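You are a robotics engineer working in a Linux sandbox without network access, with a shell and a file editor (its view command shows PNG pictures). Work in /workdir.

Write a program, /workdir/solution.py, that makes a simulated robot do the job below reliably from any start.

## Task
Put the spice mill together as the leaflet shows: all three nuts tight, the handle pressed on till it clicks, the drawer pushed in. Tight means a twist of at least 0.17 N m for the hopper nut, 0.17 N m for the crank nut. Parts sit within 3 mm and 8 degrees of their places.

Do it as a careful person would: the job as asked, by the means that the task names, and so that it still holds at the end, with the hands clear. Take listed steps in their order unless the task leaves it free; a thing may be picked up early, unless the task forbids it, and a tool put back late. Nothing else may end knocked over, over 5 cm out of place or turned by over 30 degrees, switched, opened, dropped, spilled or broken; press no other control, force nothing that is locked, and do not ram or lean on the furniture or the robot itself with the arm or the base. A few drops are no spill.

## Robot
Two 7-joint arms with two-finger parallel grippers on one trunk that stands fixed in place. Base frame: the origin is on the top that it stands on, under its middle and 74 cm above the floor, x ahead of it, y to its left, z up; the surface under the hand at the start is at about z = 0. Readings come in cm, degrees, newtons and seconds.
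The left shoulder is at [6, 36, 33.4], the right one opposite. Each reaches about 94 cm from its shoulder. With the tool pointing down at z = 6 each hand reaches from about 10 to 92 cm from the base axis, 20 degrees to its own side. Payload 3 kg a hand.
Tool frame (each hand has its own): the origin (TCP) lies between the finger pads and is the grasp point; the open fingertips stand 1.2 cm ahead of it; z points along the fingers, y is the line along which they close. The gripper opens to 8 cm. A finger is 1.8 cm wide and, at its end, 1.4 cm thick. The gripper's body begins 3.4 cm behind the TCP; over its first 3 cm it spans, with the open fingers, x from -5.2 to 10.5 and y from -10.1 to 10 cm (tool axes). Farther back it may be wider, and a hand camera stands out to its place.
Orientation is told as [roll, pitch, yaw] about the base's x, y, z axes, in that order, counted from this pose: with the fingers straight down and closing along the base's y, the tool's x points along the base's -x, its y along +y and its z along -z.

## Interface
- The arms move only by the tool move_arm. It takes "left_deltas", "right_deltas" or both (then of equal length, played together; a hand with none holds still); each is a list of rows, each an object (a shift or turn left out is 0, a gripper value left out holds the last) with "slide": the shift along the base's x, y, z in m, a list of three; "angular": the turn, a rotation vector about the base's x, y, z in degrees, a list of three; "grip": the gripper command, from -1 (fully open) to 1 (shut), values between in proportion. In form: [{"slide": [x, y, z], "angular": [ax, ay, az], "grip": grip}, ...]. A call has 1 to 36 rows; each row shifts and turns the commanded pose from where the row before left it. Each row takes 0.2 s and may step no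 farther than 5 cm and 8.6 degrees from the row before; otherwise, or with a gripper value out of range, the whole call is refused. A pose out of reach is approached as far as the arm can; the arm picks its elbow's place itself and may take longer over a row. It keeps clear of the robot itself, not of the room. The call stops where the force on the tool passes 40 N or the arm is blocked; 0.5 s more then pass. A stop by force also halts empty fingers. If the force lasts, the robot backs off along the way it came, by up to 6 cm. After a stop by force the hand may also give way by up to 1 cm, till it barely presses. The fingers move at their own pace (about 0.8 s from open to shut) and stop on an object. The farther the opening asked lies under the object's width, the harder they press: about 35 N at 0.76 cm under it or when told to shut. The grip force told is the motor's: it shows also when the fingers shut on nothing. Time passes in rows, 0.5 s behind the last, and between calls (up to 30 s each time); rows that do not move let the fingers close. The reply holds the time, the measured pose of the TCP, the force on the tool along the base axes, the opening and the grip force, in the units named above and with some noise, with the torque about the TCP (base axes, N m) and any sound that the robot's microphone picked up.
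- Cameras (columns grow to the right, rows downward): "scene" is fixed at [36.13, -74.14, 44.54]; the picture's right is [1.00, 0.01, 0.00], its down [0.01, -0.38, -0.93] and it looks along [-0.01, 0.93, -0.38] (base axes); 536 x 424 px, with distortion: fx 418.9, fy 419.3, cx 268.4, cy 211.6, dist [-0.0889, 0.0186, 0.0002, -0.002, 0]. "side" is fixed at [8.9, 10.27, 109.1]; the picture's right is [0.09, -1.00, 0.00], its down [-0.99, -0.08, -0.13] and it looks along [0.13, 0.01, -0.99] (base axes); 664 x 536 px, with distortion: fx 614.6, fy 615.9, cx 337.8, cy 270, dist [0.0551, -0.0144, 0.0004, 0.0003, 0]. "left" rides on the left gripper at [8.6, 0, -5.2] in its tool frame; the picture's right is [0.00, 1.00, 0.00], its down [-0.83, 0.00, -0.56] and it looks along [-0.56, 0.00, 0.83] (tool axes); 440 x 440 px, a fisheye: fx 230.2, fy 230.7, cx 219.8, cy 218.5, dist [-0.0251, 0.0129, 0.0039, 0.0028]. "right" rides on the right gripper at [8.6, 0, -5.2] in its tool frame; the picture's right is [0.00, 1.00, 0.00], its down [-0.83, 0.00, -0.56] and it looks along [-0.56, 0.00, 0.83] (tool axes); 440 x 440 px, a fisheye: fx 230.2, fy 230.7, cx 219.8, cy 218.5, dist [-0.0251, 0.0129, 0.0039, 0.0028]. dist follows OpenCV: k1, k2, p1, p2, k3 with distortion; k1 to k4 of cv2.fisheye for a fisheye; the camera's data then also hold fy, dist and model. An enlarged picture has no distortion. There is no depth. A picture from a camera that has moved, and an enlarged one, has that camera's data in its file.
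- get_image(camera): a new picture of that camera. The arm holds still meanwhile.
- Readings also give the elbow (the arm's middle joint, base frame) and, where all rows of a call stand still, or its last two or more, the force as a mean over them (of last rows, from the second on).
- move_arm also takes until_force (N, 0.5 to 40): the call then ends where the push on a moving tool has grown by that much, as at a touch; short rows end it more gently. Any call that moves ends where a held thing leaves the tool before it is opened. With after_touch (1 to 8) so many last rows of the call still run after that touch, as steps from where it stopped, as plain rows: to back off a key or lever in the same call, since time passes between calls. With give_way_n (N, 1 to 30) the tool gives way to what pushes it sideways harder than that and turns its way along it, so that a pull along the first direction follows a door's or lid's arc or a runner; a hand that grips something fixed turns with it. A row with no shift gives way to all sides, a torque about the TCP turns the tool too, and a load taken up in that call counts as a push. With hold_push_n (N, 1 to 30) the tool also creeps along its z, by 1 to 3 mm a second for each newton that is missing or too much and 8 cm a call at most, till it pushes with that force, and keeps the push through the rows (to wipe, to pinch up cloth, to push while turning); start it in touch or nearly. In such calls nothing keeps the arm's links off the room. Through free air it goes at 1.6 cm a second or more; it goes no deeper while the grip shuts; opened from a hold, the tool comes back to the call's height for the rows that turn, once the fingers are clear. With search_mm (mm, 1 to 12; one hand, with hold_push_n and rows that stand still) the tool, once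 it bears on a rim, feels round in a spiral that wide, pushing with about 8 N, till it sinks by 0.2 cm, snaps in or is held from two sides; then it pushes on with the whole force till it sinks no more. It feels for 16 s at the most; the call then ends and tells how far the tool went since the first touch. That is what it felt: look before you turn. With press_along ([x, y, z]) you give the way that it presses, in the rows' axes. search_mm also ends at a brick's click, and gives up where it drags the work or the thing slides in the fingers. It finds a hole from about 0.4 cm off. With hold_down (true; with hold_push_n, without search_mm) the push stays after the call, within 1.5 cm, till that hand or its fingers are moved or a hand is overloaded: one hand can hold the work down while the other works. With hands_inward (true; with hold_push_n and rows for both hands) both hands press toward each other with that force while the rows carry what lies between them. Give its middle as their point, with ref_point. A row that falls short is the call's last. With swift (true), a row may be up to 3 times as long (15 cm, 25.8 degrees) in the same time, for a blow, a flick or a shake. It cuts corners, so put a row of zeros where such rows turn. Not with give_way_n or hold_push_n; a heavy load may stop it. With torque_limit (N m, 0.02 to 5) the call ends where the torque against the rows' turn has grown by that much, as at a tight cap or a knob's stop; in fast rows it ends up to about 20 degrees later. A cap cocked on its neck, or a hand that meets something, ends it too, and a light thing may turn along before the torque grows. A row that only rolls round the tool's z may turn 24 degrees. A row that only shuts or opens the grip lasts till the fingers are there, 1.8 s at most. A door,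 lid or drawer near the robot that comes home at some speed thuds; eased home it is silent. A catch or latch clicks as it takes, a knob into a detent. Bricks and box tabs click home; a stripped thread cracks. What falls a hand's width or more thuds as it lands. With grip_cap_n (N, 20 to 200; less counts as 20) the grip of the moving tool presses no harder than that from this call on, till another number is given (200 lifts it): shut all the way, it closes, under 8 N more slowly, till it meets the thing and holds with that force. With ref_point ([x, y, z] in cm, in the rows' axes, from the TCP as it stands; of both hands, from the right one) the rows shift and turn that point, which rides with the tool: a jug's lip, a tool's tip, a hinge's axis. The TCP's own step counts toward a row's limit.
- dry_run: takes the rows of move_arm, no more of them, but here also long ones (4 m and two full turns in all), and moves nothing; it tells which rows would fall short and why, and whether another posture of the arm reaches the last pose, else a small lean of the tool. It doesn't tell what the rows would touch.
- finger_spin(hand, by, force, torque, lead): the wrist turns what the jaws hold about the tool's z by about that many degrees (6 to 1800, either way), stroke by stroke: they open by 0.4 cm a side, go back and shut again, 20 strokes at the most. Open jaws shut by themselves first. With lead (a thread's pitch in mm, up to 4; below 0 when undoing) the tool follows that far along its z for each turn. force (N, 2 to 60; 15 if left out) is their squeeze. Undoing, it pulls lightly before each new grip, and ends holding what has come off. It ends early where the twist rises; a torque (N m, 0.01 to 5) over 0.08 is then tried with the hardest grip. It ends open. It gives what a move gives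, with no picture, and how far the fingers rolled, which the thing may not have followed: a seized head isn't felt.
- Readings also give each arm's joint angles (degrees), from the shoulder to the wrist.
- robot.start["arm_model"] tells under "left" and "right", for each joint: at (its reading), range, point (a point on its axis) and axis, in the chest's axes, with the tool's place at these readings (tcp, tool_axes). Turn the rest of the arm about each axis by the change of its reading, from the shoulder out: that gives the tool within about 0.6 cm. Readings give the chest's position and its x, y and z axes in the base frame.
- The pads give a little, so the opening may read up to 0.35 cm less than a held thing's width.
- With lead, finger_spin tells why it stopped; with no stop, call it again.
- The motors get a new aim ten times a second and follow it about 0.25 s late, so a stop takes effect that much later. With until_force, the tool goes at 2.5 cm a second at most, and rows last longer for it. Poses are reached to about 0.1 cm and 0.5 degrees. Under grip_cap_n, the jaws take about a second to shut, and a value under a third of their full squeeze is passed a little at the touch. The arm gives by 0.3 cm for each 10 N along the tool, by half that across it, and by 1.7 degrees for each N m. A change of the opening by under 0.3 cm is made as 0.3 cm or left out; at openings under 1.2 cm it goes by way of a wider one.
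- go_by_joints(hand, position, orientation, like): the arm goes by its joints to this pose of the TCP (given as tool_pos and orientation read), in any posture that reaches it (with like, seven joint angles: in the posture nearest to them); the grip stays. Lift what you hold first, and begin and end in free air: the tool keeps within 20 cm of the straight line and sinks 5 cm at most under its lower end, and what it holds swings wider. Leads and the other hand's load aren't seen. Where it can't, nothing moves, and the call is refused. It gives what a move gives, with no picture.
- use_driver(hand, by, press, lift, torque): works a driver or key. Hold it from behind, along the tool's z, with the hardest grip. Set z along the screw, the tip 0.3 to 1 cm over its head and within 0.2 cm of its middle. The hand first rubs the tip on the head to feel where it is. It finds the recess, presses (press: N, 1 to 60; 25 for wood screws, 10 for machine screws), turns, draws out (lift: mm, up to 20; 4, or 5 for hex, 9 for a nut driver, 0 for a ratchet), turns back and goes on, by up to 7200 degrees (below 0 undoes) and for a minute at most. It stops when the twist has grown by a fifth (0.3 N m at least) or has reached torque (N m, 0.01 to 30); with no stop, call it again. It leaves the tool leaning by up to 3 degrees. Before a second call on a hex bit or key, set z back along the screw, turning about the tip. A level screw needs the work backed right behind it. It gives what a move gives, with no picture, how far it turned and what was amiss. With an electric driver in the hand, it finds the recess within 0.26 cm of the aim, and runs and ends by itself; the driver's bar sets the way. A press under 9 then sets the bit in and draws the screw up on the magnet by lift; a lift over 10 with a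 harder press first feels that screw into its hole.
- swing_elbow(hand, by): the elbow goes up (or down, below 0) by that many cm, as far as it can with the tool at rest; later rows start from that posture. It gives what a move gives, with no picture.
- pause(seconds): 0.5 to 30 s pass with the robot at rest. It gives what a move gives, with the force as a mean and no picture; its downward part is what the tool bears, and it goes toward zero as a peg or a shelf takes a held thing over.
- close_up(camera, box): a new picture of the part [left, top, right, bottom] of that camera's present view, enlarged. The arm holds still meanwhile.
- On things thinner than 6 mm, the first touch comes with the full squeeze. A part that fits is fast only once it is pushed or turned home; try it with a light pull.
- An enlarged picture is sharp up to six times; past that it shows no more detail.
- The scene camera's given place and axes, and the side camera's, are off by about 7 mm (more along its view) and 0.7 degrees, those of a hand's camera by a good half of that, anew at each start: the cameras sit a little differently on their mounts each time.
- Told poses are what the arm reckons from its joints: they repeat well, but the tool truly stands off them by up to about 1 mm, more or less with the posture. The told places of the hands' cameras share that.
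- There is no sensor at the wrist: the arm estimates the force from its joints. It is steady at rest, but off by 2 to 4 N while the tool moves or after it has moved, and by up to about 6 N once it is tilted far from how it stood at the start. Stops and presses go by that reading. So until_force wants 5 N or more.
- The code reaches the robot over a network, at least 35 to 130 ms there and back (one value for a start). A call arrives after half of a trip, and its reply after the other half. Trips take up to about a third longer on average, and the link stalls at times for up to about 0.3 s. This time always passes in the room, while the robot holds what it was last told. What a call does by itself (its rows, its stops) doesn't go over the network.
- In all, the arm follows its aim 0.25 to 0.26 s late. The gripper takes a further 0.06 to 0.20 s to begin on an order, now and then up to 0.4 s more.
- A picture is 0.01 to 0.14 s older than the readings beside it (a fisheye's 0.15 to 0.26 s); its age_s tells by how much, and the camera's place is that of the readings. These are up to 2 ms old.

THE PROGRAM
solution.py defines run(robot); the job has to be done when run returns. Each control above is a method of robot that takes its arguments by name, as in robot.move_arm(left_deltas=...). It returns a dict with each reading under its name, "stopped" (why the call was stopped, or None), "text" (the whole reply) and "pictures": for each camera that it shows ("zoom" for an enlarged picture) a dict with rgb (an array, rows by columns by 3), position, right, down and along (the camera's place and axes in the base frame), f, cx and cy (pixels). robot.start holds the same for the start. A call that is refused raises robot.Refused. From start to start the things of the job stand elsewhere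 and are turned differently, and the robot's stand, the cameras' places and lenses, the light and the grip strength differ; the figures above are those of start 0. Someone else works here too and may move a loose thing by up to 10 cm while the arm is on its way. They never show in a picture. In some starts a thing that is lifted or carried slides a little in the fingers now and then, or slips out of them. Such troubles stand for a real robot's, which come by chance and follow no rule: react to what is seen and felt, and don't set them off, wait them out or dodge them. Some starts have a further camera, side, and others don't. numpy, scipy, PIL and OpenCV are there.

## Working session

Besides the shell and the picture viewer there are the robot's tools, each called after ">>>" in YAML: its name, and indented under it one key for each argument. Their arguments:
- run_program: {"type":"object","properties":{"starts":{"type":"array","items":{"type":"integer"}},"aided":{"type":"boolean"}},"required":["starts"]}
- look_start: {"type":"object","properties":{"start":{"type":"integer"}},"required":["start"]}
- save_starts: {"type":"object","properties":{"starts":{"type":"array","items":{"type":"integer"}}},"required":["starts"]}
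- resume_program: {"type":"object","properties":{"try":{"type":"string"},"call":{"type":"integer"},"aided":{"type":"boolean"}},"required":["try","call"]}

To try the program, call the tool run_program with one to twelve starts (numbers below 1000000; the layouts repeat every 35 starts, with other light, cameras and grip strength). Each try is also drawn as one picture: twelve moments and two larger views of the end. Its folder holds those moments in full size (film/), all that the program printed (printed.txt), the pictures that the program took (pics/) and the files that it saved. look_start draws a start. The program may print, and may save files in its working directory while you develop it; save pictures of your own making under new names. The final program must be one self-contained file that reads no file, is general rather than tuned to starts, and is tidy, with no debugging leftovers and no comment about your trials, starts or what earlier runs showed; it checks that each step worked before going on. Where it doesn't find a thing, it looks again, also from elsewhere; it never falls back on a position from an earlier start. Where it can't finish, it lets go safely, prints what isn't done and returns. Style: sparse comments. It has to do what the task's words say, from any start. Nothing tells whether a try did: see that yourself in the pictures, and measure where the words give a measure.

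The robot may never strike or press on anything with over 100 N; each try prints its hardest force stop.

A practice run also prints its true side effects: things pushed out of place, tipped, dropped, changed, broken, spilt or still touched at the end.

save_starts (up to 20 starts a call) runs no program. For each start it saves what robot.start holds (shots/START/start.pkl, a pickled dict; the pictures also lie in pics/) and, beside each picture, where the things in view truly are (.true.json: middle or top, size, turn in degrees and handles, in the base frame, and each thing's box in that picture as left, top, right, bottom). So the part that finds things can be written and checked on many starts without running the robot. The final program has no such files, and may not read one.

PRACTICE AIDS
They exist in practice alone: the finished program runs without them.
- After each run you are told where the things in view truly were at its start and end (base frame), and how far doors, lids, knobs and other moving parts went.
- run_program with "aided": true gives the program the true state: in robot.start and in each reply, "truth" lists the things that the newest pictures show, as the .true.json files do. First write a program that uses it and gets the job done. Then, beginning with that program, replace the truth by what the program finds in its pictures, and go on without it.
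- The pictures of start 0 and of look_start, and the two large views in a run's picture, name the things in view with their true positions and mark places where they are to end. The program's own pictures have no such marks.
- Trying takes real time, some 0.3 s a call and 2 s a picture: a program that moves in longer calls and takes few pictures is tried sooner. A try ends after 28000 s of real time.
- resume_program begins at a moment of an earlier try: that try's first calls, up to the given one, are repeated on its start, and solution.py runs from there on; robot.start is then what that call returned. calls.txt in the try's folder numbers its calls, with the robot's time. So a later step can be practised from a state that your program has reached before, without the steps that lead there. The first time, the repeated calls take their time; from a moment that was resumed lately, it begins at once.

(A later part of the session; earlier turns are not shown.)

```bash
cd /workdir; cat src/g_move.py
```

```text
# ---------------------------------------------------------------- picking and placing

AWKWARD, PUSH = 3.5, 6.0
Move = collections.namedtuple('Move', 'cost hand grasp width q_from goal q_to')
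# How a part is fitted on a base: its seats there, the pitches of the grasp, and the offsets it passes on its way.
Fitting = collections.namedtuple('Fitting', 'base seats pitches way')


@functools.cache
def grasps(kind, pitches, spare=False):
    """The tool's poses on the part, with its width there, to which the open fingers come without meeting it."""
    found = []
    for (hold, width), pitch in itertools.product(kind.holds + kind.spare * spare, pitches):
        grasp = hold @ at(pitch=pitch) @ DOWN @ at(z=-0.35)
        front = [(x, side * (kind.spread(width) / 2 + y), z) for x in (-0.9, 0, 0.9) for side in (-1, 1)
                 for y, z in ((0.1, 1.2), (0.7, 1.2), (1.35, 1.2), (2.2, -0.7), (2.8, -1.8))]
        front += [(x, y, -3.2) for x in (-2, 0, 2) for y in range(-10, 11)]
        if not kind.mesh.hides(apply(grasp, -80 * Z), apply(grasp, front)).any():
            found.append((grasp, width))
    return found


def off_table(grasp, *poses):
    """The grasp, raised on the part till the fingertips clear the table with the part at each of these poses."""
    for pose in poses:
        T = pose @ grasp
        lowest = T[2, 3] + 1.2 * T[2, 2] - 0.9 * abs(T[2, 0]) - 3 * abs(T[2, 1])
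        grasp = inv(pose) @ shifted(T, max(0, 0.2 - lowest) * Z)
    return grasp


def lift_off(part, pose, T):
    """Where the tool goes from T once it holds the part at this pose: off the mill or out of the holder straight up."""
    if pose[2, 3] > 5:
        return shifted(T, max(17.5 - pose[2, 3], 3) * Z)
    return shifted(T, 5 * Z) if part.kind is SPINDLE else shifted(back(T, 4), Z)


def level(T):
    """Whether the tool at T points downward, with both fingers equally high."""
    return T[2, 2] < -0.2 and abs(T[2, 1]) < 0.15


def reach_for(room, part, pose, grasp):
    """Cost and postures for reaching to the part at this pose and away again, or None."""
    T = pose @ grasp
    if T[2, 2] < -0.2:
        return room.follow([back(T, 6), shifted(T, 0.3 * Z), lift_off(part, pose, T)])


def retreat(T):
    return shifted(back(T, 5), 2 * Z)


def way_in(fitting, seat, grasp):
    poses = [fitting.base.pose @ at(*offset) @ seat @ grasp for offset in fitting.way]
    return poses + [retreat(poses[-1])]


def plan_way_in(room, fitting, seat, grasp):
    """Cost and postures for the way in, or None; looking across the mill at an outlying seat costs more."""
    poses = way_in(fitting, seat, grasp)
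    plan = room.follow(poses)
    aside = norm((poses[0] @ CAMERA - fitting.base.pose)[:2, 3]) if norm(seat[:2, 3]) > 6 else np.inf
    return plan and (plan[0] + max(0, 2 - aside / 6), plan[1])


def plan_fitting(cell, part, pose, fitting):
    """The best way to take the part from this pose straight to the case, or None."""
    moves = []
    for hand in cell.hands:
        rooms, at_seat = {}, {}
        for grasp, width in grasps(part.kind, fitting.pitches):
            room = rooms.setdefault(width, hand.room(part.kind.spread(width), (part,), alone=True))
            grasp = off_table(grasp, pose)
            pick = level(pose @ grasp) and reach_for(room, part, pose, grasp)
            for seat in fitting.seats if pick else ():
                key = (width, *(seat @ grasp).round(2).ravel())
                if key not in at_seat:
                    at_seat[key] = plan_way_in(room, fitting, seat, grasp)
                if at_seat[key]:
                    cost, postures = at_seat[key]
                    cost += pick[0] + norm(pick[1][-1] - postures[0]) / 250 + 1 + grasp[2, 2] + width / 10
                    cost += part.grudge(hand, grasp)
                    moves.append(Move(cost, hand, grasp, width, pick[1][0], seat, postures[0]))
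    return min(moves, key=best, default=None)


def plan_delivery(hand, fitting):
    """The best way to fit the part as it sits in the fingers, or None."""
    part, grasp, width = hand.held, inv(hand.grasp), hand.span
    hand.held = None
    room = hand.room(width + 1, (part,), alone=True)
    hand.held = part
    plans = [(seat, plan_way_in(room, fitting, seat, grasp)) for seat in fitting.seats]
    return min((Move(plan[0] + norm(plan[1][0] - hand.q) / 100, hand, grasp, width, None, seat, plan[1][0])
                for seat, plan in plans if plan), key=best, default=None)


def free_spots(cell, part, reserved=()):
    """A few places on the table with room for the part and a hand."""
    spots = np.array([(x, y, 0) for x in range(16, 50, 2) for y in range(-44, 46, 2)], float)
    room = np.min([block_distance(blk, spots + h * Z) + (3 if blk[0][2, 3] + blk[1][2] < 2.6 else 0)
                   for blk in [*cell.blocks((part,)), *cell.stand, *reserved] for h in (1, 8)], 0) - part.kind.radius
    worth = np.where(room > 4.5, np.minimum(room, 11) - norm(spots - part.middle) / 12, -np.inf)
    for _ in range(5):
        if np.isfinite(worth.max()):
            spot = spots[worth.argmax()]
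            yield spot
            worth[norm(spots - spot) < 14] = -np.inf


def places(cell, part, pose, reserved=()):
    """The rests that are no less upright than this pose, the most upright first, each with spots for it."""
    for rest in sorted(part.kind.rests, key=lambda T: -T[2, 2]):
        if part.kind is SPINDLE and rest[2, 2] > 0.9:
            yield IN_HOLDER, cell.parts['holder'].pose[:3, 3]
        elif rest[2, 2] > pose[2, 2] - 0.3:
            yield from ((rest, spot) for spot in free_spots(cell, part, reserved))


def plan_puts(room, part, grasp, rest, spot):
    for goal in (at(*spot, yaw) @ rest for yaw in range(0, 360, 30)):
        put = reach_for(room, part, goal, grasp)
        if put:
            yield put[0], goal, put[1][-1]


def plan_picks(cell, part, pose):
    """Ways to take the part by any of its holds, as (cost, the grasp's share of it, hand, grasp, width, room)."""
    picks = []
    for hand, (grasp, width) in itertools.product(cell.hands, grasps(part.kind, range(0, 360, 10), True)):
        if level(pose @ grasp):
            room = hand.room(part.kind.spread(width), (part,), alone=True)
            pick = reach_for(room, part, pose, off_table(grasp, pose))
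            if pick:
                extra = 1 + (pose @ grasp)[2, 2] + part.grudge(hand, grasp)
                picks.append((pick[0] + extra, extra, hand, grasp, width, room))
    return sorted(picks, key=best)


def plan_shifts(cell, part, pose, reserved=()):
    """Ways to set the part down elsewhere."""
    picks = plan_picks(cell, part, pose)
    for rest, spot in places(cell, part, pose, reserved):
        moves = []
        usable = [pick for pick in picks if level(rest @ pick[3])]
        for _, extra, hand, grasp, width, room in usable[:8]:
            grasp = off_table(grasp, pose, rest)
            pick = reach_for(room, part, pose, grasp)
            for cost, goal, q in plan_puts(room, part, grasp, rest, spot) if pick else ():
                cost += pick[0] + extra + norm(pick[1][-1] - q) / 250
                moves.append(Move(cost, hand, grasp, width, pick[1][0], goal, q))
        yield from sorted(moves, key=best)[:2]


def plan_shift(cell, part, pose, fitting, depth):
    """A move on the table after which the part can be fitted with at most depth more such moves."""
    plans = []
    for move in itertools.islice(plan_shifts(cell, part, pose), (12, 4, 2)[depth]):
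        then = plan_shift(cell, part, move.goal, fitting, depth - 1) if depth else \
            plan_fitting(cell, part, move.goal, fitting)
        if then:
            plans.append(move._replace(cost=move.cost + then.cost))
        if len(plans) == (1 if depth else 6):
            break
    return min(plans, key=best, default=None)


def take(part, move):
    hand = move.hand
    hand.cell.suspect = part
    park(hand.other)
    part.tried.append((hand, move.grasp))
    hand.grip(part.kind.spread(move.width))
    hand.travel(move.q_from, back(part.pose @ move.grasp, 6))
    sight(hand, part)
    T = part.pose @ move.grasp
    hand.play(hand.rows(back(T, 3)))
    hand.touch(T, 0.5, 12)
    if norm((hand.pose - T)[:3, 3]) > 0.5:
        part.tried += 4 * part.tried[-1:]
        raise Failed(f'the fingers do not get to the {part.kind.name}')
    hand.settle(T)
    hand.grip(0)
    log('gripped', brief(hand.cell.state, hand.name))  #D
    if not -0.45 < hand.width - move.width < 0.3:
        hand.grip(part.kind.spread(move.width))
        raise Failed(f'the fingers missed the {part.kind.name}')
    hand.held, hand.grasp, hand.span = part, inv(hand.pose) @ part.pose, hand.width
    hand.grasp[1, 3] = inv(move.grasp)[1, 3]
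    hand.way_out = [lift_off(part, part.pose, hand.pose)]
    hand.back_out()
    hand.cell.squeeze = 0.0
    inspect(hand)


def let_go(hand, pose, width, away):
    """Leaves the held part at this pose and takes the open hand away from it."""
    hand.held.pose, hand.held = pose, None
    hand.grip(min(width, 8))
    hand.way_out = [away]
    hand.back_out()


def put(hand, goal, q):
    part = hand.held
    hand.travel(q, lift_off(part, goal, goal @ inv(hand.grasp)))
    inspect(hand)
    T = goal @ inv(hand.grasp)
    if not hand.touch(shifted(T, Z), 0.5, 10):
        hand.touch(shifted(T, -0.1 * Z), 0.2, 6)
    log('put', brief(hand.cell.state, hand.name))  #D
    let_go(hand, goal, part.kind.spread(hand.span), back(hand.pose, 6))


def hanging(part, grasp, height=1.8, pitch=0, roll=0):
    """The part's pose over the origin with the tool leaning so, at this height or as low as the part lets it."""
    pose = at(z=height, pitch=pitch, roll=roll) @ DOWN @ inv(grasp)
    lowest = apply(pose, part.mesh.points)[:, 2].min()
    return shifted(pose, max(0, 0.2 - lowest) * Z - apply(pose, part.kind.middle) * (1, 1, 0))


def set_down(hand, reserved=()):
    """Puts the held part on the table, to be taken anew; where it has no rest, as it hangs."""
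    park(hand.other)
    part, hand.held = hand.held, None
    room, grasp = hand.room(part.kind.spread(hand.span), (part,)), inv(hand.grasp)
    hand.held = part
    anyhow = [(hanging(part, grasp), spot) for spot in free_spots(hand.cell, part, reserved)]
    for rest, spot in (*places(hand.cell, part, DOWN, reserved), *anyhow):
        plans = list(plan_puts(room, part, off_table(grasp, rest), rest, spot))
        if plans:
            put(hand, *min(plans, key=lambda plan: plan[0] + norm(plan[2] - hand.q) / 100)[1:])
            if any(rest is pose for pose, _ in anyhow):
                raise Failed(f'the {part.kind.name} had to be put down as it hung')
            return
    raise Failed(f'no place to put the {part.kind.name} down')


def steady(move):
    """Whether the held part still sits in the fingers as the move has it."""
    slip = move.hand.grasp @ move.grasp
    return norm(slip[:3, 3]) < 0.8 and norm(turn_between(np.eye(4), slip)) < 10


def shift_part(part, move, reserved=()):
    log('shift', part.kind.name, move.hand.name, round(move.cost, 2), fmt(part.pose @ move.grasp @ DOWN), fmt(move.goal))  #D
    take(part, move)
    if steady(move):
        put(move.hand, move.goal, move.q_to)
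    else:
        set_down(move.hand, reserved)


def put_aside(cell, part, reserved):
    """Takes a loose part out of the reserved blocks; tells whether there was a way."""
    move = min(itertools.islice(plan_shifts(cell, part, part.pose, reserved), 6), key=best, default=None)
    if move:
        shift_part(part, move, reserved)
    return bool(move)


def plan_push(cell, part, reserved):
    """The best way to push the part toward open table with shut fingers, as (cost, hand, poses, posture), or None."""
    things, plans = cell.blocks((part,)) + cell.stand, []
    rooms = [(hand, hand.room(0, (part,), alone=True)) for hand in cell.hands]
    middle = part.middle * (1, 1, 0) + 0.5 * Z

    def crowding(point):
        return np.log(sum(np.exp(-block_distance(blk, point + 3 * Z) / 3) for blk in (*things, *reserved)))

    for direction in range(0, 360, 30):
        way = about(2, direction) @ X
        gain = crowding(middle) - crowding(middle + PUSH * way)
        if gain < -0.5 * (not reserved) or gap(things, part.points + np.linspace(2, PUSH, 4)[:, None, None] * way) < 0.3:
            continue
        behind = next(middle - s * way for s in np.arange(2, 12, 0.3) if gap(part.blocks, middle[None] - s * way) > 2)
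        cost = norm(behind - middle) / 2 - 2 * gain - 3 * bool(plan_picks(cell, part, shifted(part.pose, PUSH * way)))
        for (hand, room), yaw, pitch in itertools.product(rooms, range(0, 360, 45), (0, -20, -32, 25, 45)):
            start = at(*behind[:2], 1.75, direction + yaw, pitch) @ DOWN
            end = shifted(start, (PUSH + 1) * way)
            poses = [back(start, 5), start, end, shifted(back(end, 5), -way)]
            plan = room.follow(poses)
            if plan:
                plans.append((cost + plan[0] + yaw % 90 / 30, hand, poses, plan[1][0]))
    return min(plans, key=best, default=None)


def push_out(cell, part, reserved=()):
    """Pushes a part that no hand can take; tells whether there was a way."""
    plan = part.kind is not SPINDLE and part.pose[2, 3] < 5 and plan_push(cell, part, reserved)
    if not plan:
        return False
    _, hand, (above, start, end, away), q = plan
    log('push', part.kind.name, hand.name, fmt(start @ DOWN), fmt(end @ DOWN))  #D
    cell.suspect = part
    park(hand.other)
    hand.grip(0)
    hand.travel(q, above)
    if not hand.touch(start, 0.5, 10):
        hand.touch(end, 0.4, 12)
        part.pose = shifted(part.pose, (hand.pose - start)[:3, 3] * (0.85, 0.85, 0))
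    hand.way_out = [shifted(away, (hand.pose - end)[:3, 3])]
    hand.back_out()
    find_again(cell)
    return True


def tip_over(cell, part):
    """Lets a tumbled part go in a lean from which it falls nearer to upright, if a hand can."""
    options = []
    for cost, _, hand, grasp, width, room in plan_picks(cell, part, part.pose):
        grasp = off_table(grasp, part.pose)
        for lean in ((1.8, 50, 0), (1.8, -25, 0), (5, 0, 45), (5, 0, -45)):
            leant = hanging(part, grasp, *lean)
            lands = part.mesh.toppled(leant[2, :3])[2]
            if lands > part.pose[2, 2] + 0.4:
                options.append((cost / 10 - 2 * round(lands) - leant[2, 2], hand, grasp, width, room, leant))
    spots = [*free_spots(cell, part), part.middle * (1, 1, 0)]
    for (_, hand, grasp, width, room, leant), spot in itertools.product(sorted(options, key=best)[:8], spots):
        puts = list(plan_puts(room, part, grasp, leant, spot))
        if puts:
            cost, goal, q = min(puts, key=best)
            log('tip', part.kind.name, hand.name, fmt(goal))  #D
            shift_part(part, Move(cost, hand, grasp, width, reach_for(room, part, part.pose, grasp)[1][0], goal, q))
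            raise Failed(f'the {part.kind.name} had to be tipped over')


def pick_up(cell, part, fitting):
    """Takes the part and returns the move that fits it, or else shifts it or a neighbour so that there will be one."""
    move = plan_fitting(cell, part, part.pose, fitting)
    if not move and part.pose[2, 2] < min(part.rests[0][2, 2] - 0.4, 0.6):
        tip_over(cell, part)
    shifts = (plan_shift(cell, part, part.pose, fitting, depth) for depth in range(1 if move else 3))
    shift = None if move and move.cost < AWKWARD else next(filter(None, shifts), None)
    if move and not (shift and shift.cost < move.cost):
        log('fit plan', part.kind.name, move.hand.name, round(move.cost, 2), move.width, fmt(move.grasp @ DOWN))  #D
        take(part, move)
        return move
    if shift:
        return shift_part(part, shift)
    movable = [other for other in cell.loose if other is not part and other.kind is not SPINDLE and len(other.tried) < 2]
    neighbours = sorted(((gap(other.blocks, part.points), other) for other in movable), key=best)
    reserved = [post(8, 0, 5, *part.middle[:2])]
    if not any(put_aside(cell, other, reserved) for away, other in neighbours if away < 12) and not push_out(cell, part):
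        # In a narrow gap, the margin round the gripper's body is given up bit by bit.
        if cell.squeeze > 1:
            raise Failed(f'no way to take the {part.kind.name}')
        cell.squeeze += 0.4
        log('squeeze', cell.squeeze)  #D


def fetch(cell, part, fitting):
    """Brings the part before its seat, setting it down on the way if it needs another grasp."""
    for _ in range(8):
        hand = next((hand for hand in cell.hands if hand.held is part), None)
        move = plan_delivery(hand, fitting) if hand else pick_up(cell, part, fitting)
        if move and steady(move):
            park(move.hand.other)
            move.hand.travel(move.q_to, way_in(fitting, move.goal, move.grasp)[0])
            return move
        if hand:
            set_down(hand)
    raise Failed(f'no way to bring the {part.kind.name} to its place')


def line_up(move, base, offset):
    """Holds the part at this offset from its seat, going by pictures of both; returns the tool's pose at the seat."""
    hand, name = move.hand, move.hand.held.kind.name
    for reach in (0.8, 0.4):
        log('showing', showing(hand, base, hand.pose))  #D
        if showing(hand, base, hand.pose) > 0.1:
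            sight(hand, base, reach)
        elif reach > 0.5:
            peek(hand, base)
        if not inspect(hand):
            raise Failed(f'the {name} is not seen well in the fingers')
        if not steady(move):
            raise Failed(f'the {name} has shifted in the fingers')
        hand.settle(base.pose @ at(*offset) @ move.goal @ inv(hand.grasp))
    hand.way_out.append(hand.pose)
    log('aligned', brief(hand.cell.state, hand.name))  #D
    return base.pose @ move.goal @ inv(hand.grasp)


def feel_in(hand, T, slack=0.19):
    """Lowers the held part till the tool is at T, feeling round where it bears on a rim."""
    hand.touch(shifted(T, -0.15 * Z), 0.15, 6)
    log('lowered', (hand.pose - T)[:3, 3].round(2), brief(hand.cell.state, hand.name))  #D
    for width in (3, 4):
        if (hand.pose - T)[2, 3] > slack:
            hand.play([{}] * 5, hold_push_n=8, search_mm=width, press_along=[0, 0, -1])
            log('felt', (hand.pose - T)[:3, 3].round(2), brief(hand.cell.state, hand.name))  #D
    if (hand.pose - T)[2, 3] > slack:
        raise Failed(f'the {hand.held.kind.name} does not go in')


def peck_in(hand, T, way, aside, slack):
    """Advances the held part this way till the tool is at T; where it meets a rim, it backs off and tries beside."""
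    for x, y in [(0, 0), *circle(0.22, count=6), (0, 0), *circle(0.42, count=8)]:
        goal = shifted(T, x * aside + y * np.cross(way, aside))
        hand.settle(shifted(goal, ((hand.pose - T)[:3, 3] @ way) * way))
        hand.touch(shifted(goal, 0.15 * way), 0.15, 6)
        log('pecked', round(x, 2), round(y, 2), (hand.pose - T)[:3, 3].round(2), brief(hand.cell.state, hand.name))  #D
        if (T - hand.pose)[:3, 3] @ way < slack:
            return goal
        hand.line(shifted(hand.pose, -0.5 * way))
    raise Failed(f'the {hand.held.kind.name} does not go in')
```

```bash
cd /workdir; cat src/i_drawer.py src/k_run.py
```

```text
# ---------------------------------------------------------------- the drawer

DRAWER_SEAT, DRAWER_OUT, DRAWER_HALF = at(0, FRONT, SILL), 10.2, 5.6


def drawer_fitting(cell):
    way = [(0, -DRAWER_OUT, 3), (0, -DRAWER_OUT, 0.15), (0, -DRAWER_HALF, 0.15)]
    return Fitting(cell.case, [DRAWER_SEAT], (-30, -15, 0, 15, 30, 45), way)


def pressing(point, way, R):
    """The tool's pose with these axes at which the shut fingers, going this way, meet a face at this point."""
    spheres = finger_spheres(0)
    tips = spheres[spheres[:, 2] > -1]
    reach = ((tips[:, :3] - 0.6 * Z) @ R.T @ way + tips[:, 3]).max()
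    return frame(point - reach * way - 0.6 * R[:, 2], R)


def plan_closings(cell):
    """Ways to push the drawer home by its knob, as (cost, hand, first pose, last pose, posture).

    Before the robot's stand there may be room only if the fingers start steep and flatten out.
    """
    case = cell.case.pose
    way, knob = case[:3, 1], apply(case @ DRAWER_SEAT, (0, -2.85, 1.92))
    tilts = [(270, 45, 45), (270, 25, 45), (270, 12, 43), (270, 58, 58), (90, 15, 15), (90, 23, 23), (90, 31, 31)]
    rooms = [(hand, hand.room(0, (cell.parts['drawer'],), alone=True)) for hand in cell.hands]
    for swing, (yaw, *both), (hand, room) in itertools.product((0, -15, 15, -30, 30), tilts, rooms):
        start, T = (pressing(knob - out * way, way, (case @ at(yaw=swing, roll=tilt) @ at(yaw=yaw) @ DOWN)[:3, :3])
                    for out, tilt in zip((DRAWER_HALF + 1.2, 0), both))
        plan = room.follow([shifted(start, 4 * Z), start, shifted(T, 0.2 * way)])
        if plan:
            yield plan[0] + (abs(swing) + np.ptp(both)) / 100, hand, start, T, plan[1][0]


def start_drawer(cell, part):
    """Slides the drawer half way in."""
    fitting = drawer_fitting(cell)
    move = fetch(cell, part, fitting)
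    hand, way = move.hand, cell.case.pose[:3, 1]
    home = shifted(line_up(move, cell.case, fitting.way[1]), 0.15 * Z)
    started = peck_in(hand, shifted(home, (2 - DRAWER_OUT) * way), way, cell.case.pose[:3, 0], 0.4)
    T = shifted(started, (DRAWER_OUT - 2 - DRAWER_HALF) * way)
    hand.touch(T, 0.3, 8)
    log('slid', (hand.pose - T)[:3, 3].round(2), brief(cell.state, hand.name))  #D
    out = DRAWER_HALF + (T - hand.pose)[:3, 3] @ way
    if out > DRAWER_HALF + 0.6:
        raise Failed('the drawer does not go in')
    part.seat = at(y=-out) @ DRAWER_SEAT
    let_go(hand, cell.case.pose @ part.seat, move.width + 1.2, retreat(hand.pose))
    tlog(cell, part)  #D


def fit_drawer(cell, part):
    if part.seat is None:
        start_drawer(cell, part)
    plans = sorted(plan_closings(cell), key=best)
    if not plans:
        raise Failed('no way to push the drawer')
    _, hand, start, T, q = plans[min(part.pushes // 2, len(plans) - 1)]
    way = cell.case.pose[:3, 1]
    part.pushes += 1
    park(hand.other)
    hand.grip(0)
    hand.travel(q, shifted(start, 4 * Z))
    hand.line(start, 1.0)
    hand.touch(blend(start, T, 1.08), 0.2, 11)
    log('closed', (hand.pose - T)[:3, 3] @ way, brief(cell.state, hand.name), fmt(inv(cell.case.pose) @ T @ DOWN))  #D
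    part.seat = DRAWER_SEAT
    part.pose = cell.case.pose @ part.seat
    hand.way_out.append(start)
    hand.back_out()
    hand.grip(8)
    sight(hand, cell.case)
    out = offset_along(hand, part, -way, DRAWER_HALF + 1)
    tlog(cell, part)  #D
    if out > 0.2:
        raise Failed('the drawer is not home')


# ---------------------------------------------------------------- making room round the case

def has_room(cell, pose):
    """Whether the mill can be built and its drawer put in with the case at this pose."""
    if not 25 < pose[0, 3] < 46 or min(norm((pose[:3, 3] - hand.arm.shoulder)[:2]) for hand in cell.hands) < 27:
        return False
    lane = np.concatenate([apply(pose @ at(y=-out) @ DRAWER_SEAT, DRAWER.mesh.points) for out in (3, 7, DRAWER_OUT)])
    if gap(cell.stand + cell.parts['holder'].blocks + cell.parts['leaflet'].blocks, lane) < 3:
        return False
    parts = cell.parts
    cell.parts = {'case': Part(MILL, pose), 'drawer': Part(DRAWER), 'holder': parts['holder'], 'leaflet': parts['leaflet']}
    try:
        fitting = drawer_fitting(cell)
        plans = [hand.room(DRAWER.spread(width), alone=True).follow(way_in(fitting, DRAWER_SEAT, grasp))
                 for hand in cell.hands for grasp, width in grasps(DRAWER, fitting.pitches)]
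        return sum(plan[0] < 2.5 for plan in plans if plan) >= 2 and any(plan[0] < 2.5 for plan in plan_closings(cell))
    finally:
        cell.parts = parts


def swept(route):
    outline = np.concatenate([lifted(oblong(9.5, 6.6), 0.5), lifted(oblong(8.7, 5.5), CASE_TOP)])
    outline = np.linspace(outline, outline[[1, 2, 3, 0, 5, 6, 7, 4]], 12).reshape(-1, 3)
    return np.concatenate([apply(blend(A, B, s), outline) for A, B in zip(route, route[1:])
                           for s in np.linspace(0, 1, int(norm((A - B)[:3, 3]) / 1.5) + 2)])


def plan_room(cell, stuck):
    """The easiest route for the case to a place with room, or None, and the loose parts that lie in its way."""
    start, plans = cell.case.pose, []
    loose = [part for part in cell.loose if part.kind is not SPINDLE and part not in stuck]
    low = [blk for part in (cell.parts['holder'], *stuck) for blk in part.blocks]
    things = [cell.stand + cell.parts['leaflet'].blocks, low] + [part.blocks for part in loose]
    now = np.array([gap(blocks, swept([start, start])) for blocks in things])
    wanted = np.minimum(now - 0.3, [4, 2.3] + [4] * len(loose))
    for shift in grid(26, 2):
        goal = shifted(start, shift)
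        if 26 < goal[0, 3] < 45:
            crowded = [gap(blocks, swept([goal, goal])) for blocks in things] < wanted
            for via in ([], [shifted(start, shift * X)], [shifted(start, shift * Y)]) if not crowded[:2].any() else ():
                route = [start, *via, goal]
                points = swept(route)
                hit = crowded | ([gap(blocks, points) for blocks in things] < np.minimum(wanted, 1.8))
                if not hit[:2].any():
                    length = np.abs(shift).sum() + 1 if via else norm(shift)
                    plans.append((length + 10 * hit.sum(), route, list(itertools.compress(loose, hit[2:]))))
    suits = {}
    for _, route, in_way in sorted(plans, key=best):
        goal = route[-1]
        key = tuple(goal[:2, 3].round(1))
        if key not in suits:
            suits[key] = all(has_room(cell, shifted(goal, error)) for error in (0 * X, X, -X, Y, -Y))
        if suits[key] and plan_drag(cell, route):
            return route, in_way
    return None, []


def plan_drag(cell, route):
    """A hand, its pose on the case and its first posture for drawing the case along this route, or None."""
    plans = []
    for hand, yaw in itertools.product(cell.hands, range(30, 360, 60)):
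        hook = at(z=CASE_TOP - 0.15, yaw=yaw) @ DOWN
        poses = [pose @ hook for pose in route]
        plan = hand.room(1.3, (cell.case,), alone=True).follow([back(poses[0], 6), *poses, back(poses[-1], 6)])
        if plan:
            sideways = max(abs(unit((B - A)[:3, 3]) @ A[:3, 0]) for A, B in zip(poses, poses[1:]))
            plans.append((plan[0] + 3 * sideways ** 2, hand, hook, plan[1][0]))
    return min(plans, key=best, default=None)


def drag_case(cell, route):
    """Draws the bare case along by two fingers in its pocket, lifting them where they begin to wedge it down."""
    _, hand, hook, q = plan_drag(cell, route)
    park(hand.other)
    hand.grip(0)
    hand.travel(q, back(cell.case.pose @ hook, 6))
    sight(hand, cell.case)
    T = cell.case.pose @ hook
    hand.line(back(T, 2.5))
    if hand.touch(T, 0.4, 10) and norm((hand.pose - T)[:3, 3]) > 0.5:
        raise Failed('the fingers do not go into the pocket')
    hand.settle(T)
    hand.grip(1.3)
    hand.way_out = []
    for pose in route[1:]:
        for _ in range(int(norm((pose @ hook - hand.pose)[:2, 3]) * 2) + 4):
            left = (pose @ hook - hand.pose)[:3, 3] * (1, 1, 0)
            if norm(left) < 0.3:
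                break
            rise = np.clip(0.025 * (hand.read('force')[2] + 3), -0.1, 0.4) - max(0, (hand.pose - T)[2, 3] - 0.5)
            hand.play(hand.rows(frame(hand.pose[:3, 3] + unit(left) * min(norm(left), 1) + rise * Z, T[:3, :3]), 0.4))
            log('drag', brief(cell.state, hand.name))  #D
    cell.place(cell.case, shifted(cell.case.pose, (hand.pose - T)[:3, 3] * (1, 1, 0)))
    hand.grip(0)
    hand.play([{'slide': [0, 0, 0.01]}] * 6)
    sight(hand, cell.case, 1.5)


def make_room(cell, case):
    """Moves the case if the drawer would not go in where it stands, as far as that can be done."""
    stuck = []
    for _ in range(12):
        route, in_way = (None, []) if has_room(cell, case.pose) else plan_room(cell, stuck)
        if not route:
            return
        log('room', [T[:2, 3].round().tolist() for T in route], [part.kind.name for part in in_way])  #D
        reserved = [block(blend(A, B, s) @ at(z=5), (9.5, 6.6, 5)) for A, B in zip(route, route[1:]) for s in (0.3, 0.6, 1)]
        if not in_way:
            drag_case(cell, route)
        elif not any(clear(cell, part, reserved) for clear in (put_aside, push_out) for part in in_way):
            stuck += in_way


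# ---------------------------------------------------------------- the job

STEPS = [
    ('room round the case', 'case', make_room),
    ('spindle in its bearing', 'spindle', fit_spindle),
    ('burr ring in its pocket', 'burr ring', fit_ring),
    ('hopper on the case', 'hopper', fit_hopper),
    ('first hopper nut tight', 'hopper nut', fit_hopper_nut),
    ('second hopper nut tight', 'hopper nut 2', fit_hopper_nut),
    ('collar on the spindle', 'collar', fit_collar),
    ('crank on the square', 'crank', fit_crank),
    ('crank nut tight', 'crank nut', fit_crank_nut),
    ('crank along the case', 'crank', point_crank),
    ('handle pressed on', 'handle', fit_handle),
    ('crank still along the case', 'crank', point_crank),
    ('drawer pushed in', 'drawer', fit_drawer),
]


def withdraw(cell):
    """Takes both hands out of the work, opening the fingers if they hold no loose part."""
    for hand in cell.hands:
        with contextlib.suppress(Failed):
            if hand.way_out and not hand.held and hand.width > 0.5:
                hand.grip(min(hand.width + 1, 8))
            hand.back_out()


def recover(cell, tries):
    withdraw(cell)
    holder = next((hand for hand in cell.hands if hand.held), None)
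    if holder and tries % 2 == 0:
        set_down(holder)
    find_again(cell)


def carry_out(cell, part, step):
    for tries in range(9):
        try:
            if tries:
                recover(cell, tries)
            return step(cell, part)
        except Failed as why:
            print(f'trying again: {why}')
            log('FAILED', why)  #D
    raise Failed('too many tries')


def clear_away(cell):
    withdraw(cell)
    for hand in cell.hands:
        with contextlib.suppress(Failed):
            if hand.held:
                set_down(hand)
            park(hand)


def assemble(cell, steps):
    while steps:
        _, name, step = steps[0]
        log('STEP', steps[0][0])  #D
        carry_out(cell, cell.parts[name], step)
        steps.pop(0)
        checkpoint(cell, str(len(STEPS) - len(steps)))  #D


def run(robot):
    cell, steps = Cell(robot), list(STEPS)
    try:
        survey(cell)
        assemble(cell, steps)
    except Failed as why:
        print(f'stopping: {why}')
    clear_away(cell)
    print('not done: ' + ', '.join(title for title, _, _ in steps) if steps else 'the spice mill is together')
```

```bash
cd /workdir; cat src/h_steps.py src/e_robot.py
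```

```text
# ---------------------------------------------------------------- parts that are set on from above

THREAD, LEAD, CRANK_FOOT = 0.6, 0.1, 14.35


def from_above(base, seat, kind, pitches, high, low=0.0):
    seats = [seat @ at(yaw=yaw) for yaw in range(0, 360, kind.period or 20)]
    return Fitting(base, seats, pitches, [(0, 0, high), (0, 0, low + 0.4)])


def drop_in(cell, part, fitting, near):
    """Lowers the part on its seat from a height near it, and returns the move with the part still in the hand."""
    move = fetch(cell, part, fitting)
    T = line_up(move, fitting.base, (0, 0, near))
    feel_in(move.hand, shifted(T, (fitting.way[-1][2] - 0.4) * Z))
    return move


def leave(move, base):
    hand, part = move.hand, move.hand.held
    part.seat = inv(hand.cell.case.pose) @ base.pose @ move.goal
    let_go(hand, base.pose @ move.goal, move.width + 0.9, retreat(hand.pose))


def check_seat(hand, part, slack=0.25):
    """Looks whether the part is down on its seat; if not, it counts as loose again."""
    height = offset_along(hand, part, Z, 2.5)
    tlog(hand.cell, part)  #D
    if height > slack:
        part.seat, part.pose = None, shifted(part.pose, (height if np.isfinite(height) else 0.8) * Z)
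        raise Failed(f'the {part.kind.name} does not sit in its place')


def fit_spindle(cell, part):
    move = drop_in(cell, part, from_above(cell.case, at(z=BEARING - 0.95), SPINDLE, (0, 20, -20, 70), 5), 1.5)
    leave(move, cell.case)
    check_seat(move.hand, part, 0.4)


def fit_ring(cell, part):
    move = drop_in(cell, part, from_above(cell.case, at(z=6.95), RING, (45,), 10.5, 0.8), 2.3)
    leave(move, cell.case)
    check_seat(move.hand, part, 0.4)


def fit_hopper(cell, part):
    move = drop_in(cell, part, from_above(cell.case, at(z=CASE_TOP), HOPPER, (0, 20), 9), 3.7)
    leave(move, cell.case)
    check_seat(move.hand, part, 0.4)
    cell.case.mesh = MILL.mesh


def fit_collar(cell, part):
    move = drop_in(cell, part, from_above(cell.case, at(z=13.1), COLLAR, (0, 20), 5.5), 3.6)
    leave(move, cell.case)
    check_seat(move.hand, part, 0.4)


def hover(cell, height):
    return go_to_any(cell, [at(*cell.case.pose[:2, 3], height, yaw) @ DOWN for yaw in sorted(range(-180, 180, 30), key=abs)])


def measure_square(hand):
    """Measures how the spindle's square is turned."""
    spindle = hand.cell.parts['spindle']
    view, screens = hand.zoom(apply(spindle.pose, [8 * Z, 11 * Z]), 0.6), screens_for(hand, spindle)
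    score, pose = max((refine([view], SPINDLE.mesh, spindle.pose @ at(yaw=yaw), (0.05, 0.05, 0.05, 0, 0, 10), 0.15, screens)
                       for yaw in range(0, 90, 15)), key=best)
    log('square', round(score, 2), round(yaw_of(inv(spindle.pose) @ pose), 1))  #D
    dbg('square', view, [(SPINDLE.mesh, pose)], screens)  #D
    spindle.seat = spindle.seat @ at(yaw=yaw_of(inv(spindle.pose) @ pose))
    spindle.pose = hand.cell.case.pose @ spindle.seat


def empty_hands(cell):
    for hand in cell.hands:
        if hand.held:
            set_down(hand)


def fit_crank(cell, part):
    empty_hands(cell)
    measure_square(hover(cell, 21))
    square = at(z=CRANK_FOOT, yaw=yaw_of(cell.parts['spindle'].seat))
    fitting = from_above(cell.case, square, SPINDLE, (0,), 4)
    leave(drop_in(cell, part, fitting, 2.3), cell.case)
    tlog(cell, part)  #D
    try:
        measure_crank(hover(cell, 22))
    except Failed:
        part.seat = None
        raise


def fit_handle(cell, part):
    crank = cell.parts['crank']
    if part.tried and abs(measure_crank(hover(cell, 22))) > 15:
        empty_hands(cell)
        point_crank(cell, crank)
    move = fetch(cell, part, from_above(crank, at(STUD_X, 0, 0.78), HANDLE, (0, 20, 50, 70, 80, 90), 4, 1.0))
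    hand, clicks = move.hand, cell.clicks
    T = line_up(move, crank, (0, 0, 2.0))
    peck_in(hand, shifted(T, 0.7 * Z), -Z, X, 0.35)
    for push in (15, 21, 28):
        if cell.clicks == clicks and (hand.pose - T)[2, 3] > -1:
            hand.play([{}] * 12, hold_push_n=push, press_along=[0, 0, -1])
            log('pressed', push, round((hand.pose - T)[2, 3], 2), brief(cell.state, hand.name))  #D
    if cell.clicks == clicks:
        raise Failed('the handle does not click')
    leave(move, crank)
    offset_along(hand, part, Z, 2)  #D
    tlog(cell, part, crank)  #D


# ---------------------------------------------------------------- nuts

def set_nut(cell, part, seat):
    """Sets a nut on the start of its thread."""
    move = drop_in(cell, part, from_above(cell.case, seat, part.kind, (0,), 4, THREAD), 1.9)
    leave(move, cell.case)
    part.to_turn = 360 * THREAD / LEAD
    check_seat(move.hand, part, THREAD + 0.4)


def roll(angle, step):
    count = int(abs(angle) / step - 1e-6) + 1
    return [{'angular': [0, 0, angle / count]}] * count


def plan_strokes(room, centre, swing):
    """The best turn of the tool for strokes about this centre, as (cost, pose, posture above it, swing), or None."""
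    plans = []
    for yaw in range(0, 360, 15):
        T = at(*centre, yaw) @ DOWN
        plan = room.follow([shifted(T, 5 * Z), T, T @ at(yaw=-swing), T @ at(yaw=swing)])
        if plan:
            plans.append((plan[0], T, plan[1][0], swing))
    return min(plans, key=best, default=None)


def nut_centre(nut):
    return nut.pose[:3, 3] + (1.7 if nut.kind is CAP else 1.5) * Z


def choose_turner(cell, nut):
    """The hand that turns this nut best, and its plan of strokes."""
    for swing in (45, 30, 20):
        plans = [(hand, plan_strokes(hand.room(3.4, (nut,), alone=True), nut_centre(nut), swing)) for hand in cell.hands]
        plans = [(plan[0] + norm(plan[2] - hand.q) / 100, hand, plan) for hand, plan in plans if plan]
        if plans:
            return min(plans, key=best)[1:]
    raise Failed(f'no way to turn the {nut.kind.name}')


def over_nut(hand, strokes):
    hand.grip(3.4)
    hand.travel(strokes[2], shifted(strokes[1], 5 * Z))


def run_down(hand, nut, centre, swing):
    """Turns a nut in strokes about the tool's pose centre; tells whether it stands, with the pads slipping round it."""

    def rolled():
        return swing - wrap(yaw_of(hand.pose) - yaw_of(centre))

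    def stroke(grip, angle, step, **options):
        if rolled() > 5:
            hand.play([{'grip': opening(3.4)}] + roll(rolled(), 22))
        rows = hand.rows(blend(hand.pose, middle @ at(yaw=-swing), 0.7))
        return hand.play(rows + [{'grip': grip}] + roll(-angle, step), **options)

    def twists(grip):
        stroke(grip, 5, 5)
        felt = [hand.read('moment')[2]]
        widths = [hand.width]  #D
        while rolled() < min(2 * swing, 60) - 3 and hand.width > 1.8:
            felt.append(hand.play(roll(-5, 5))[f'{hand.name}_moment'][2])
            widths.append(hand.width)  #D
        log('twists', np.round(felt, 2), np.mean(felt).round(2), widths)  #D
        return np.clip(felt, np.median(felt) - 0.12, np.median(felt) + 0.12).mean()

    # The twist reads noisily and the crank nut's joint is soft, so it has to be felt over several strokes.
    middle, firm = centre, 0
    for _ in range(14):
        while nut.to_turn > -20:
            stroke(1, min(2 * swing, nut.to_turn + 30), 15, torque_limit=0.7)
            nut.to_turn -= max(rolled() - 3, 10)
            log('stroke', round(nut.to_turn), brief(hand.cell.state, hand.name))  #D
            if hand.width < 1.8:
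                return False
            middle = shifted(centre, 0.5 * (hand.pose - centre)[:3, 3] * (1, 1, 0))
        idle = twists(opening(3.4))
        twist = twists(1) - idle
        firm = firm + 1 if twist > 0.09 else max(firm - 1, 0)
        if hand.width < 1.8 or firm == (3 if nut.kind is CAP else 2):
            return hand.width > 1.8
        nut.to_turn = 60 if twist < 0.06 else 20
    return False


def screw(hand, nut, strokes):
    over_nut(hand, strokes)
    sight(hand, hand.cell.case)
    middle = frame(nut_centre(nut), strokes[1][:3, :3])
    hand.settle(shifted(middle, 2.5 * Z))
    if hand.touch(middle, 0.5, 10) and norm((hand.pose - middle)[:3, 3]) > 0.5:
        raise Failed(f'the fingers met something at the {nut.kind.name}')
    tight = run_down(hand, nut, middle, strokes[3])
    hand.grip(3.4)
    hand.line(back(hand.pose, 5))
    hand.way_out = []
    sight(hand, hand.cell.case)
    height = offset_along(hand, nut, Z, 1.2)
    tlog(hand.cell, nut)  #D
    if height == np.inf:
        nut.seat = None
    if not tight or height > 0.3:
        raise Failed(f'the {nut.kind.name} is not tight on its seat')


def fit_hopper_nut(cell, part):
    if part.seat is None:
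        taken = [other.seat[0, 3] for other in cell.parts.values() if other.kind is NUT and other.seat is not None]
        set_nut(cell, part, at(-taken[0] if taken else STUD_X, 0, 9.1))
    hand, strokes = choose_turner(cell, part)
    park(hand.other)
    screw(hand, part, strokes)


def plan_stop(cell, cap):
    """Poses for one hand to stand in the crank's way while the other turns the crank nut."""
    crank, stops = cell.parts['crank'], []
    for hand in cell.hands:
        room = hand.room(0, alone=True)
        for yaw, tilt, flip in itertools.product(range(0, 360, 15), (60, 75, 90), (0, 180)):
            T = at(*cap.pose[:2, 3], 0, yaw) @ at(7, 0, 14.1, pitch=tilt) @ at(yaw=flip) @ DOWN
            plan = abs(wrap(yaw - yaw_of(crank.pose))) > 35 and room.follow([back(T, 6), T])
            if plan:
                stops.append((plan[0], hand, T, plan[1]))
    stops.sort(key=best)
    for swing in (45, 30):
        plans = []
        for cost, helper, T, postures in stops[:40]:
            room = helper.other.room(3.4, (cap,))
            centres, radii = helper.arm.spheres(postures[-1], finger_spheres(0))
            room.other = centres[0], radii
            strokes = plan_strokes(room, nut_centre(cap), swing)
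            if strokes:
                plans.append((cost + strokes[0], helper, T, postures[0], strokes))
            if len(plans) == 6:
                break
        if plans:
            return min(plans, key=best)[1:]
    raise Failed('no way to hold the crank')


def fit_crank_nut(cell, part):
    if part.seat is None:
        set_nut(cell, part, at(z=15.15))
    measure_crank(hover(cell, 22))
    helper, T, q, strokes = plan_stop(cell, part)
    log('stop', helper.name, fmt(T @ DOWN), q.round(), strokes[3], fmt(strokes[1] @ DOWN))  #D
    park(helper.other)
    helper.grip(0)
    helper.travel(q, back(T, 6))
    helper.touch(T, 0.5, 10)
    part.to_turn += 90 + (yaw_of(cell.parts['crank'].pose) - heading((T - part.pose)[:3, 3]) - 12) % 360
    screw(helper.other, part, strokes)
    helper.back_out()


def measure_crank(hand):
    """Measures which way the fitted crank points."""
    cell, crank = hand.cell, hand.cell.parts['crank']
    hub = cell.case.pose @ at(z=CRANK_FOOT)
    view = hand.zoom(apply(hub, lifted(circle(8.5), 1)))
    handle = cell.parts['handle']
    screens = [(mesh, T) for mesh, T in screens_for(hand, crank) if mesh is not HANDLE.mesh]
    mesh = CRANK.mesh if handle.seat is None else CRANK.mesh.joined(HANDLE.mesh, at(STUD_X, 0, 0.75))
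    poses = [hub @ at(yaw=yaw, pitch=droop) for yaw in range(0, 360, 4) for droop in (0, 5, 11)]
    found = search(view, mesh, poses, grid(0.2, 0.2), 0.25, screens, 3)
    score, pose = max((refine([view], mesh, T, (0.1, 0.1, 0.1, 2, 2, 4), 0.3, screens) for _, T in found), key=best)
    log('crank', round(score, 2), fmt(inv(hub) @ pose))  #D
    dbg('crank', view, [(mesh, pose)], screens)  #D
    if score < CRANK.sure:
        raise Failed('the crank is not seen on the spindle')
    crank.seat = at(z=CRANK_FOOT, yaw=yaw_of(inv(hub) @ pose))
    if handle.seat is not None:
        handle.seat = crank.seat @ at(STUD_X, 0, 0.75)
    cell.place(cell.case, cell.case.pose)
    return yaw_of(crank.seat)


def point_crank(cell, crank):
    """Swings the crank by its nut, the way that tightens, till it points along the case."""
    hand, strokes = choose_turner(cell, cell.parts['crank nut'])
    _, middle, _, swing = strokes
    park(hand.other)
    over_nut(hand, strokes)
    for tries in range(5):
        angle = (measure_crank(hand) + 15) % 360 - 15
        tlog(cell, crank, cell.parts['crank nut'], cell.parts['spindle'])  #D
        if abs(angle) < 2 + 0.5 * tries:
            return
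        count = int(abs(angle) / 2 / swing) + 1
        for _ in range(count):
            hand.line(middle @ at(yaw=-angle / count / 2), 1.0, 8)
            hand.play([{'grip': 1}] + roll(-angle / count, 8) + [{}, {'grip': opening(3.4)}])
        hand.line(shifted(middle, 5 * Z))
    raise Failed('the crank does not point along the case')

# ---------------------------------------------------------------- the robot

CAMERA = frame((8.6, 0, -5.2), unit(np.array([[0, 1, 0], [-0.827, 0, -0.562], [-0.562, 0, 0.827]])).T)


def opening(width):
    return float(np.clip(1 - width / 4, -1, 1))


class Hand:
    def __init__(self, cell, name):
        start = cell.robot.start
        self.cell, self.name = cell, name
        self.arm = Kinematics(start['arm_model'][name], np.array(start['chest position']))
        self.mount = np.eye(4)
        self.held, self.grasp, self.span = None, None, 0.0
        self.way_out = []

    def read(self, what):
        return np.array(self.cell.state[f'{self.name}_{what}'], float)

    @property
    def other(self):
        return next(hand for hand in self.cell.hands if hand is not self)

    @property
    def q(self):
        return self.read('joint angles')

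    @property
    def width(self):
        return float(self.read('width'))

    @property
    def pose(self):
        roll, pitch, yaw = self.read('orientation')
        return at(*self.read('tool_pos'), yaw, pitch, roll) @ DOWN

    def riders(self, width=None):
        spheres = finger_spheres(self.width if width is None else width)
        if self.held:
            load = self.held.kind.spheres
            spheres = np.r_[spheres, np.c_[apply(self.grasp, load[:, :3]), load[:, 3]]]
        return spheres

    def room(self, width=None, without=(), alone=False):
        """This arm's room; alone: as it will be once the other arm is parked."""
        other = self.other
        centres, radii = other.arm.spheres(other.home if alone else other.q, other.riders())
        return Room(self.arm, self.riders(width), self.cell.blocks(without), (centres[0], radii), self.cell)

    def rows(self, T, step=3.0, swing=7.0):
        now = self.pose
        shift, swivel = T[:3, 3] - now[:3, 3], turn_between(now, T)
        count = int(max(norm(shift) / step, norm(swivel) / swing)) + 1
        return [{'slide': list(shift / count / 100), 'angular': list(swivel / count)}] * count

    def move(self, control, **arguments):
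        reply = self.cell.call(control, **arguments)
        if self.held and abs(self.width - self.span) > 0.12: log('WIDTH', self.span, self.width)  #D
        if self.held and ('left the tool' in str(reply['stopped']) or self.width < min(0.15, self.span - 0.15)):
            part, self.held = self.held, None
            part.pose = self.pose @ self.grasp
            raise Failed(f'the {part.kind.name} slipped out of the fingers')
        return reply

    def play(self, rows, **options):
        for i in range(0, len(rows), 36):
            reply = self.move('move_arm', **{f'{self.name}_deltas': rows[i:i + 36]}, **options)
            if reply['stopped']:
                break
        return reply

    def line(self, T, step=3.0, swing=7.0):
        stopped = self.play(self.rows(T, step, swing))['stopped']
        if stopped or norm((self.pose - T)[:3, 3]) > 1:
            raise Failed(f"the {self.name} hand did not get there: {stopped or 'out of reach'}")

    def touch(self, T, step, force):
        """Goes toward T and tells whether it met something on the way."""
        return bool(self.play(self.rows(T, step), until_force=force)['stopped'])

    def settle(self, T):
        """Goes to T and takes up what friction in the joints leaves over."""
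        self.line(T, 2.0)
        for _ in range(4):
            now = self.pose
            if norm(T[:3, 3] - now[:3, 3]) < 0.05 and norm(turn_between(now, T)) < 0.4:
                break
            self.line(blend(now, T, 0.6))

    def grip(self, width, **options):
        return self.play([{'grip': opening(width)}], **options)

    def hop(self, q, T=None):
        T = self.arm.tool(q) if T is None else T
        angles = Rotation.from_matrix((T @ DOWN)[:3, :3]).as_euler('xyz', degrees=True)
        try:
            stopped = self.move('go_by_joints', hand=self.name, position=T[:3, 3].tolist(),
                                orientation=angles.tolist(), like=q.tolist())['stopped']
        except self.cell.robot.Refused as why:
            log('REFUSED', self.name, why, self.q, q.round(1), self.other.q)  #D
            for share in np.linspace(self.q, q, 5)[1:]:
                self.line(self.arm.tool(share))
        else:
            if stopped:
                raise Failed(f'the {self.name} arm was stopped: {stopped}')

    def travel(self, goal, T=None, without=()):
        """Goes to these joint angles round whatever is in the way."""
        last, self.way_out = self.q, []
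        for point in self.room(without=without).path(last, goal):
            count = int(np.abs(point - last)[:6].max() / 60) + 1
            for q in np.linspace(last, point, count + 1)[1:]:
                self.hop(q, T if np.allclose(q, goal) else None)
            last = point
        self.way_out = [self.pose]
        watch(self.cell)  #D

    def back_out(self):
        """Returns to where the last travel ended."""
        while self.way_out:
            self.line(self.way_out.pop(), 1.5)

    @property
    def screens(self):
        screens = [(gripper_mesh(self.width), self.pose)]
        return screens + [(self.held.kind.mesh, self.pose @ self.grasp)] if self.held else screens

    def picture(self):
        self.cell.come_to_rest()
        return View(self.cell.call('get_image', camera=self.name)['pictures'][self.name], self.mount)

    def zoom(self, points, margin=1.0):
        """An enlarged picture that holds these points."""
        self.cell.come_to_rest()
        wide = self.cell.lenses[self.name]
        local = apply(inv(self.pose @ CAMERA @ self.mount), points)
        uv = wide.pixels(local)
        half = np.ptp(uv, axis=0).max() / 2 + margin * wide.focal[0] / norm(local).min()
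        half = int(np.clip(half, wide.size[0] / 12, wide.size[0] * 0.33))
        middle = np.clip((uv.min(0) + uv.max(0)) / 2, half, wide.size - half).astype(int)
        box = [*(middle - half).tolist(), *(middle + half).tolist()]
        return View(self.cell.call('close_up', camera=self.name, box=box)['pictures']['zoom'], self.mount)


class Cell:
    """The robot and what it knows of the table."""

    def __init__(self, robot):
        self.robot, self.state = robot, robot.start
        self.hands = [Hand(self, name) for name in HANDS]
        shoulders = [hand.arm.shoulder for hand in self.hands]
        self.stand, self.margins = stand_blocks(shoulders), margin_blocks(shoulders)
        self.lenses = {name: View(picture) for name, picture in robot.start['pictures'].items()}
        self.parts, self.sides, self.unseen = {}, {-1: 66, 1: 66}, []
        self.suspect, self.squeeze, self.moving, self.clicks = None, 0.0, False, 0
        for hand in self.hands:
            T = at(38, 46 * np.sign(hand.arm.shoulder[1]), 54) @ DOWN
            postures = hand.arm.postures(T)
            hand.home = postures[(hand.arm.awkwardness(postures) + norm(postures - hand.q) / 300).argmin()]

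    @property
    def case(self):
        return self.parts['case']

    @property
    def known(self):
        held = [hand.held for hand in self.hands]
        return [part for part in self.parts.values() if part.pose is not None and part not in held]

    @property
    def loose(self):
        return [part for part in self.parts.values() if part.kind.holds and part.seat is None]

    def place(self, part, pose):
        """Notes a part's pose; the case takes the fitted parts along."""
        part.pose = pose
        for other in self.parts.values() if part.kind is CASE else ():
            if other.seat is not None:
                other.pose = pose @ other.seat

    def call(self, control, **arguments):
        reply = getattr(self.robot, control)(**arguments)
        if 'left_tool_pos' in reply:
            self.state = reply
        self.moving = control in ('move_arm', 'go_by_joints')
        self.clicks += any('heard' in line and ('snap' in line or 'click' in line) for line in reply['text'].splitlines())
        dbg_call(self, control, arguments, reply)  #D
        return reply

    def come_to_rest(self):
        """Pictures are older than the readings beside them, so the arm has to have stood still for a moment."""
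        if self.moving:
            self.call('pause', seconds=0.5)

    def blocks(self, without=()):
        """The things on the table, the wall behind it, and the sides, of which no more is free than the parts need."""
        for side in (-1, 1):
            self.sides[side] = max([self.sides[side]] + [side * part.middle[1] + 14 for part in self.known])
        walls = [slab(50, 150, 0, 150, x=123.5)] + [slab(150, 50, 0, 150, y=side * (y + 50)) for side, y in self.sides.items()]
        return walls + self.unseen + [blk for part in self.known if part not in without for blk in part.blocks]
```

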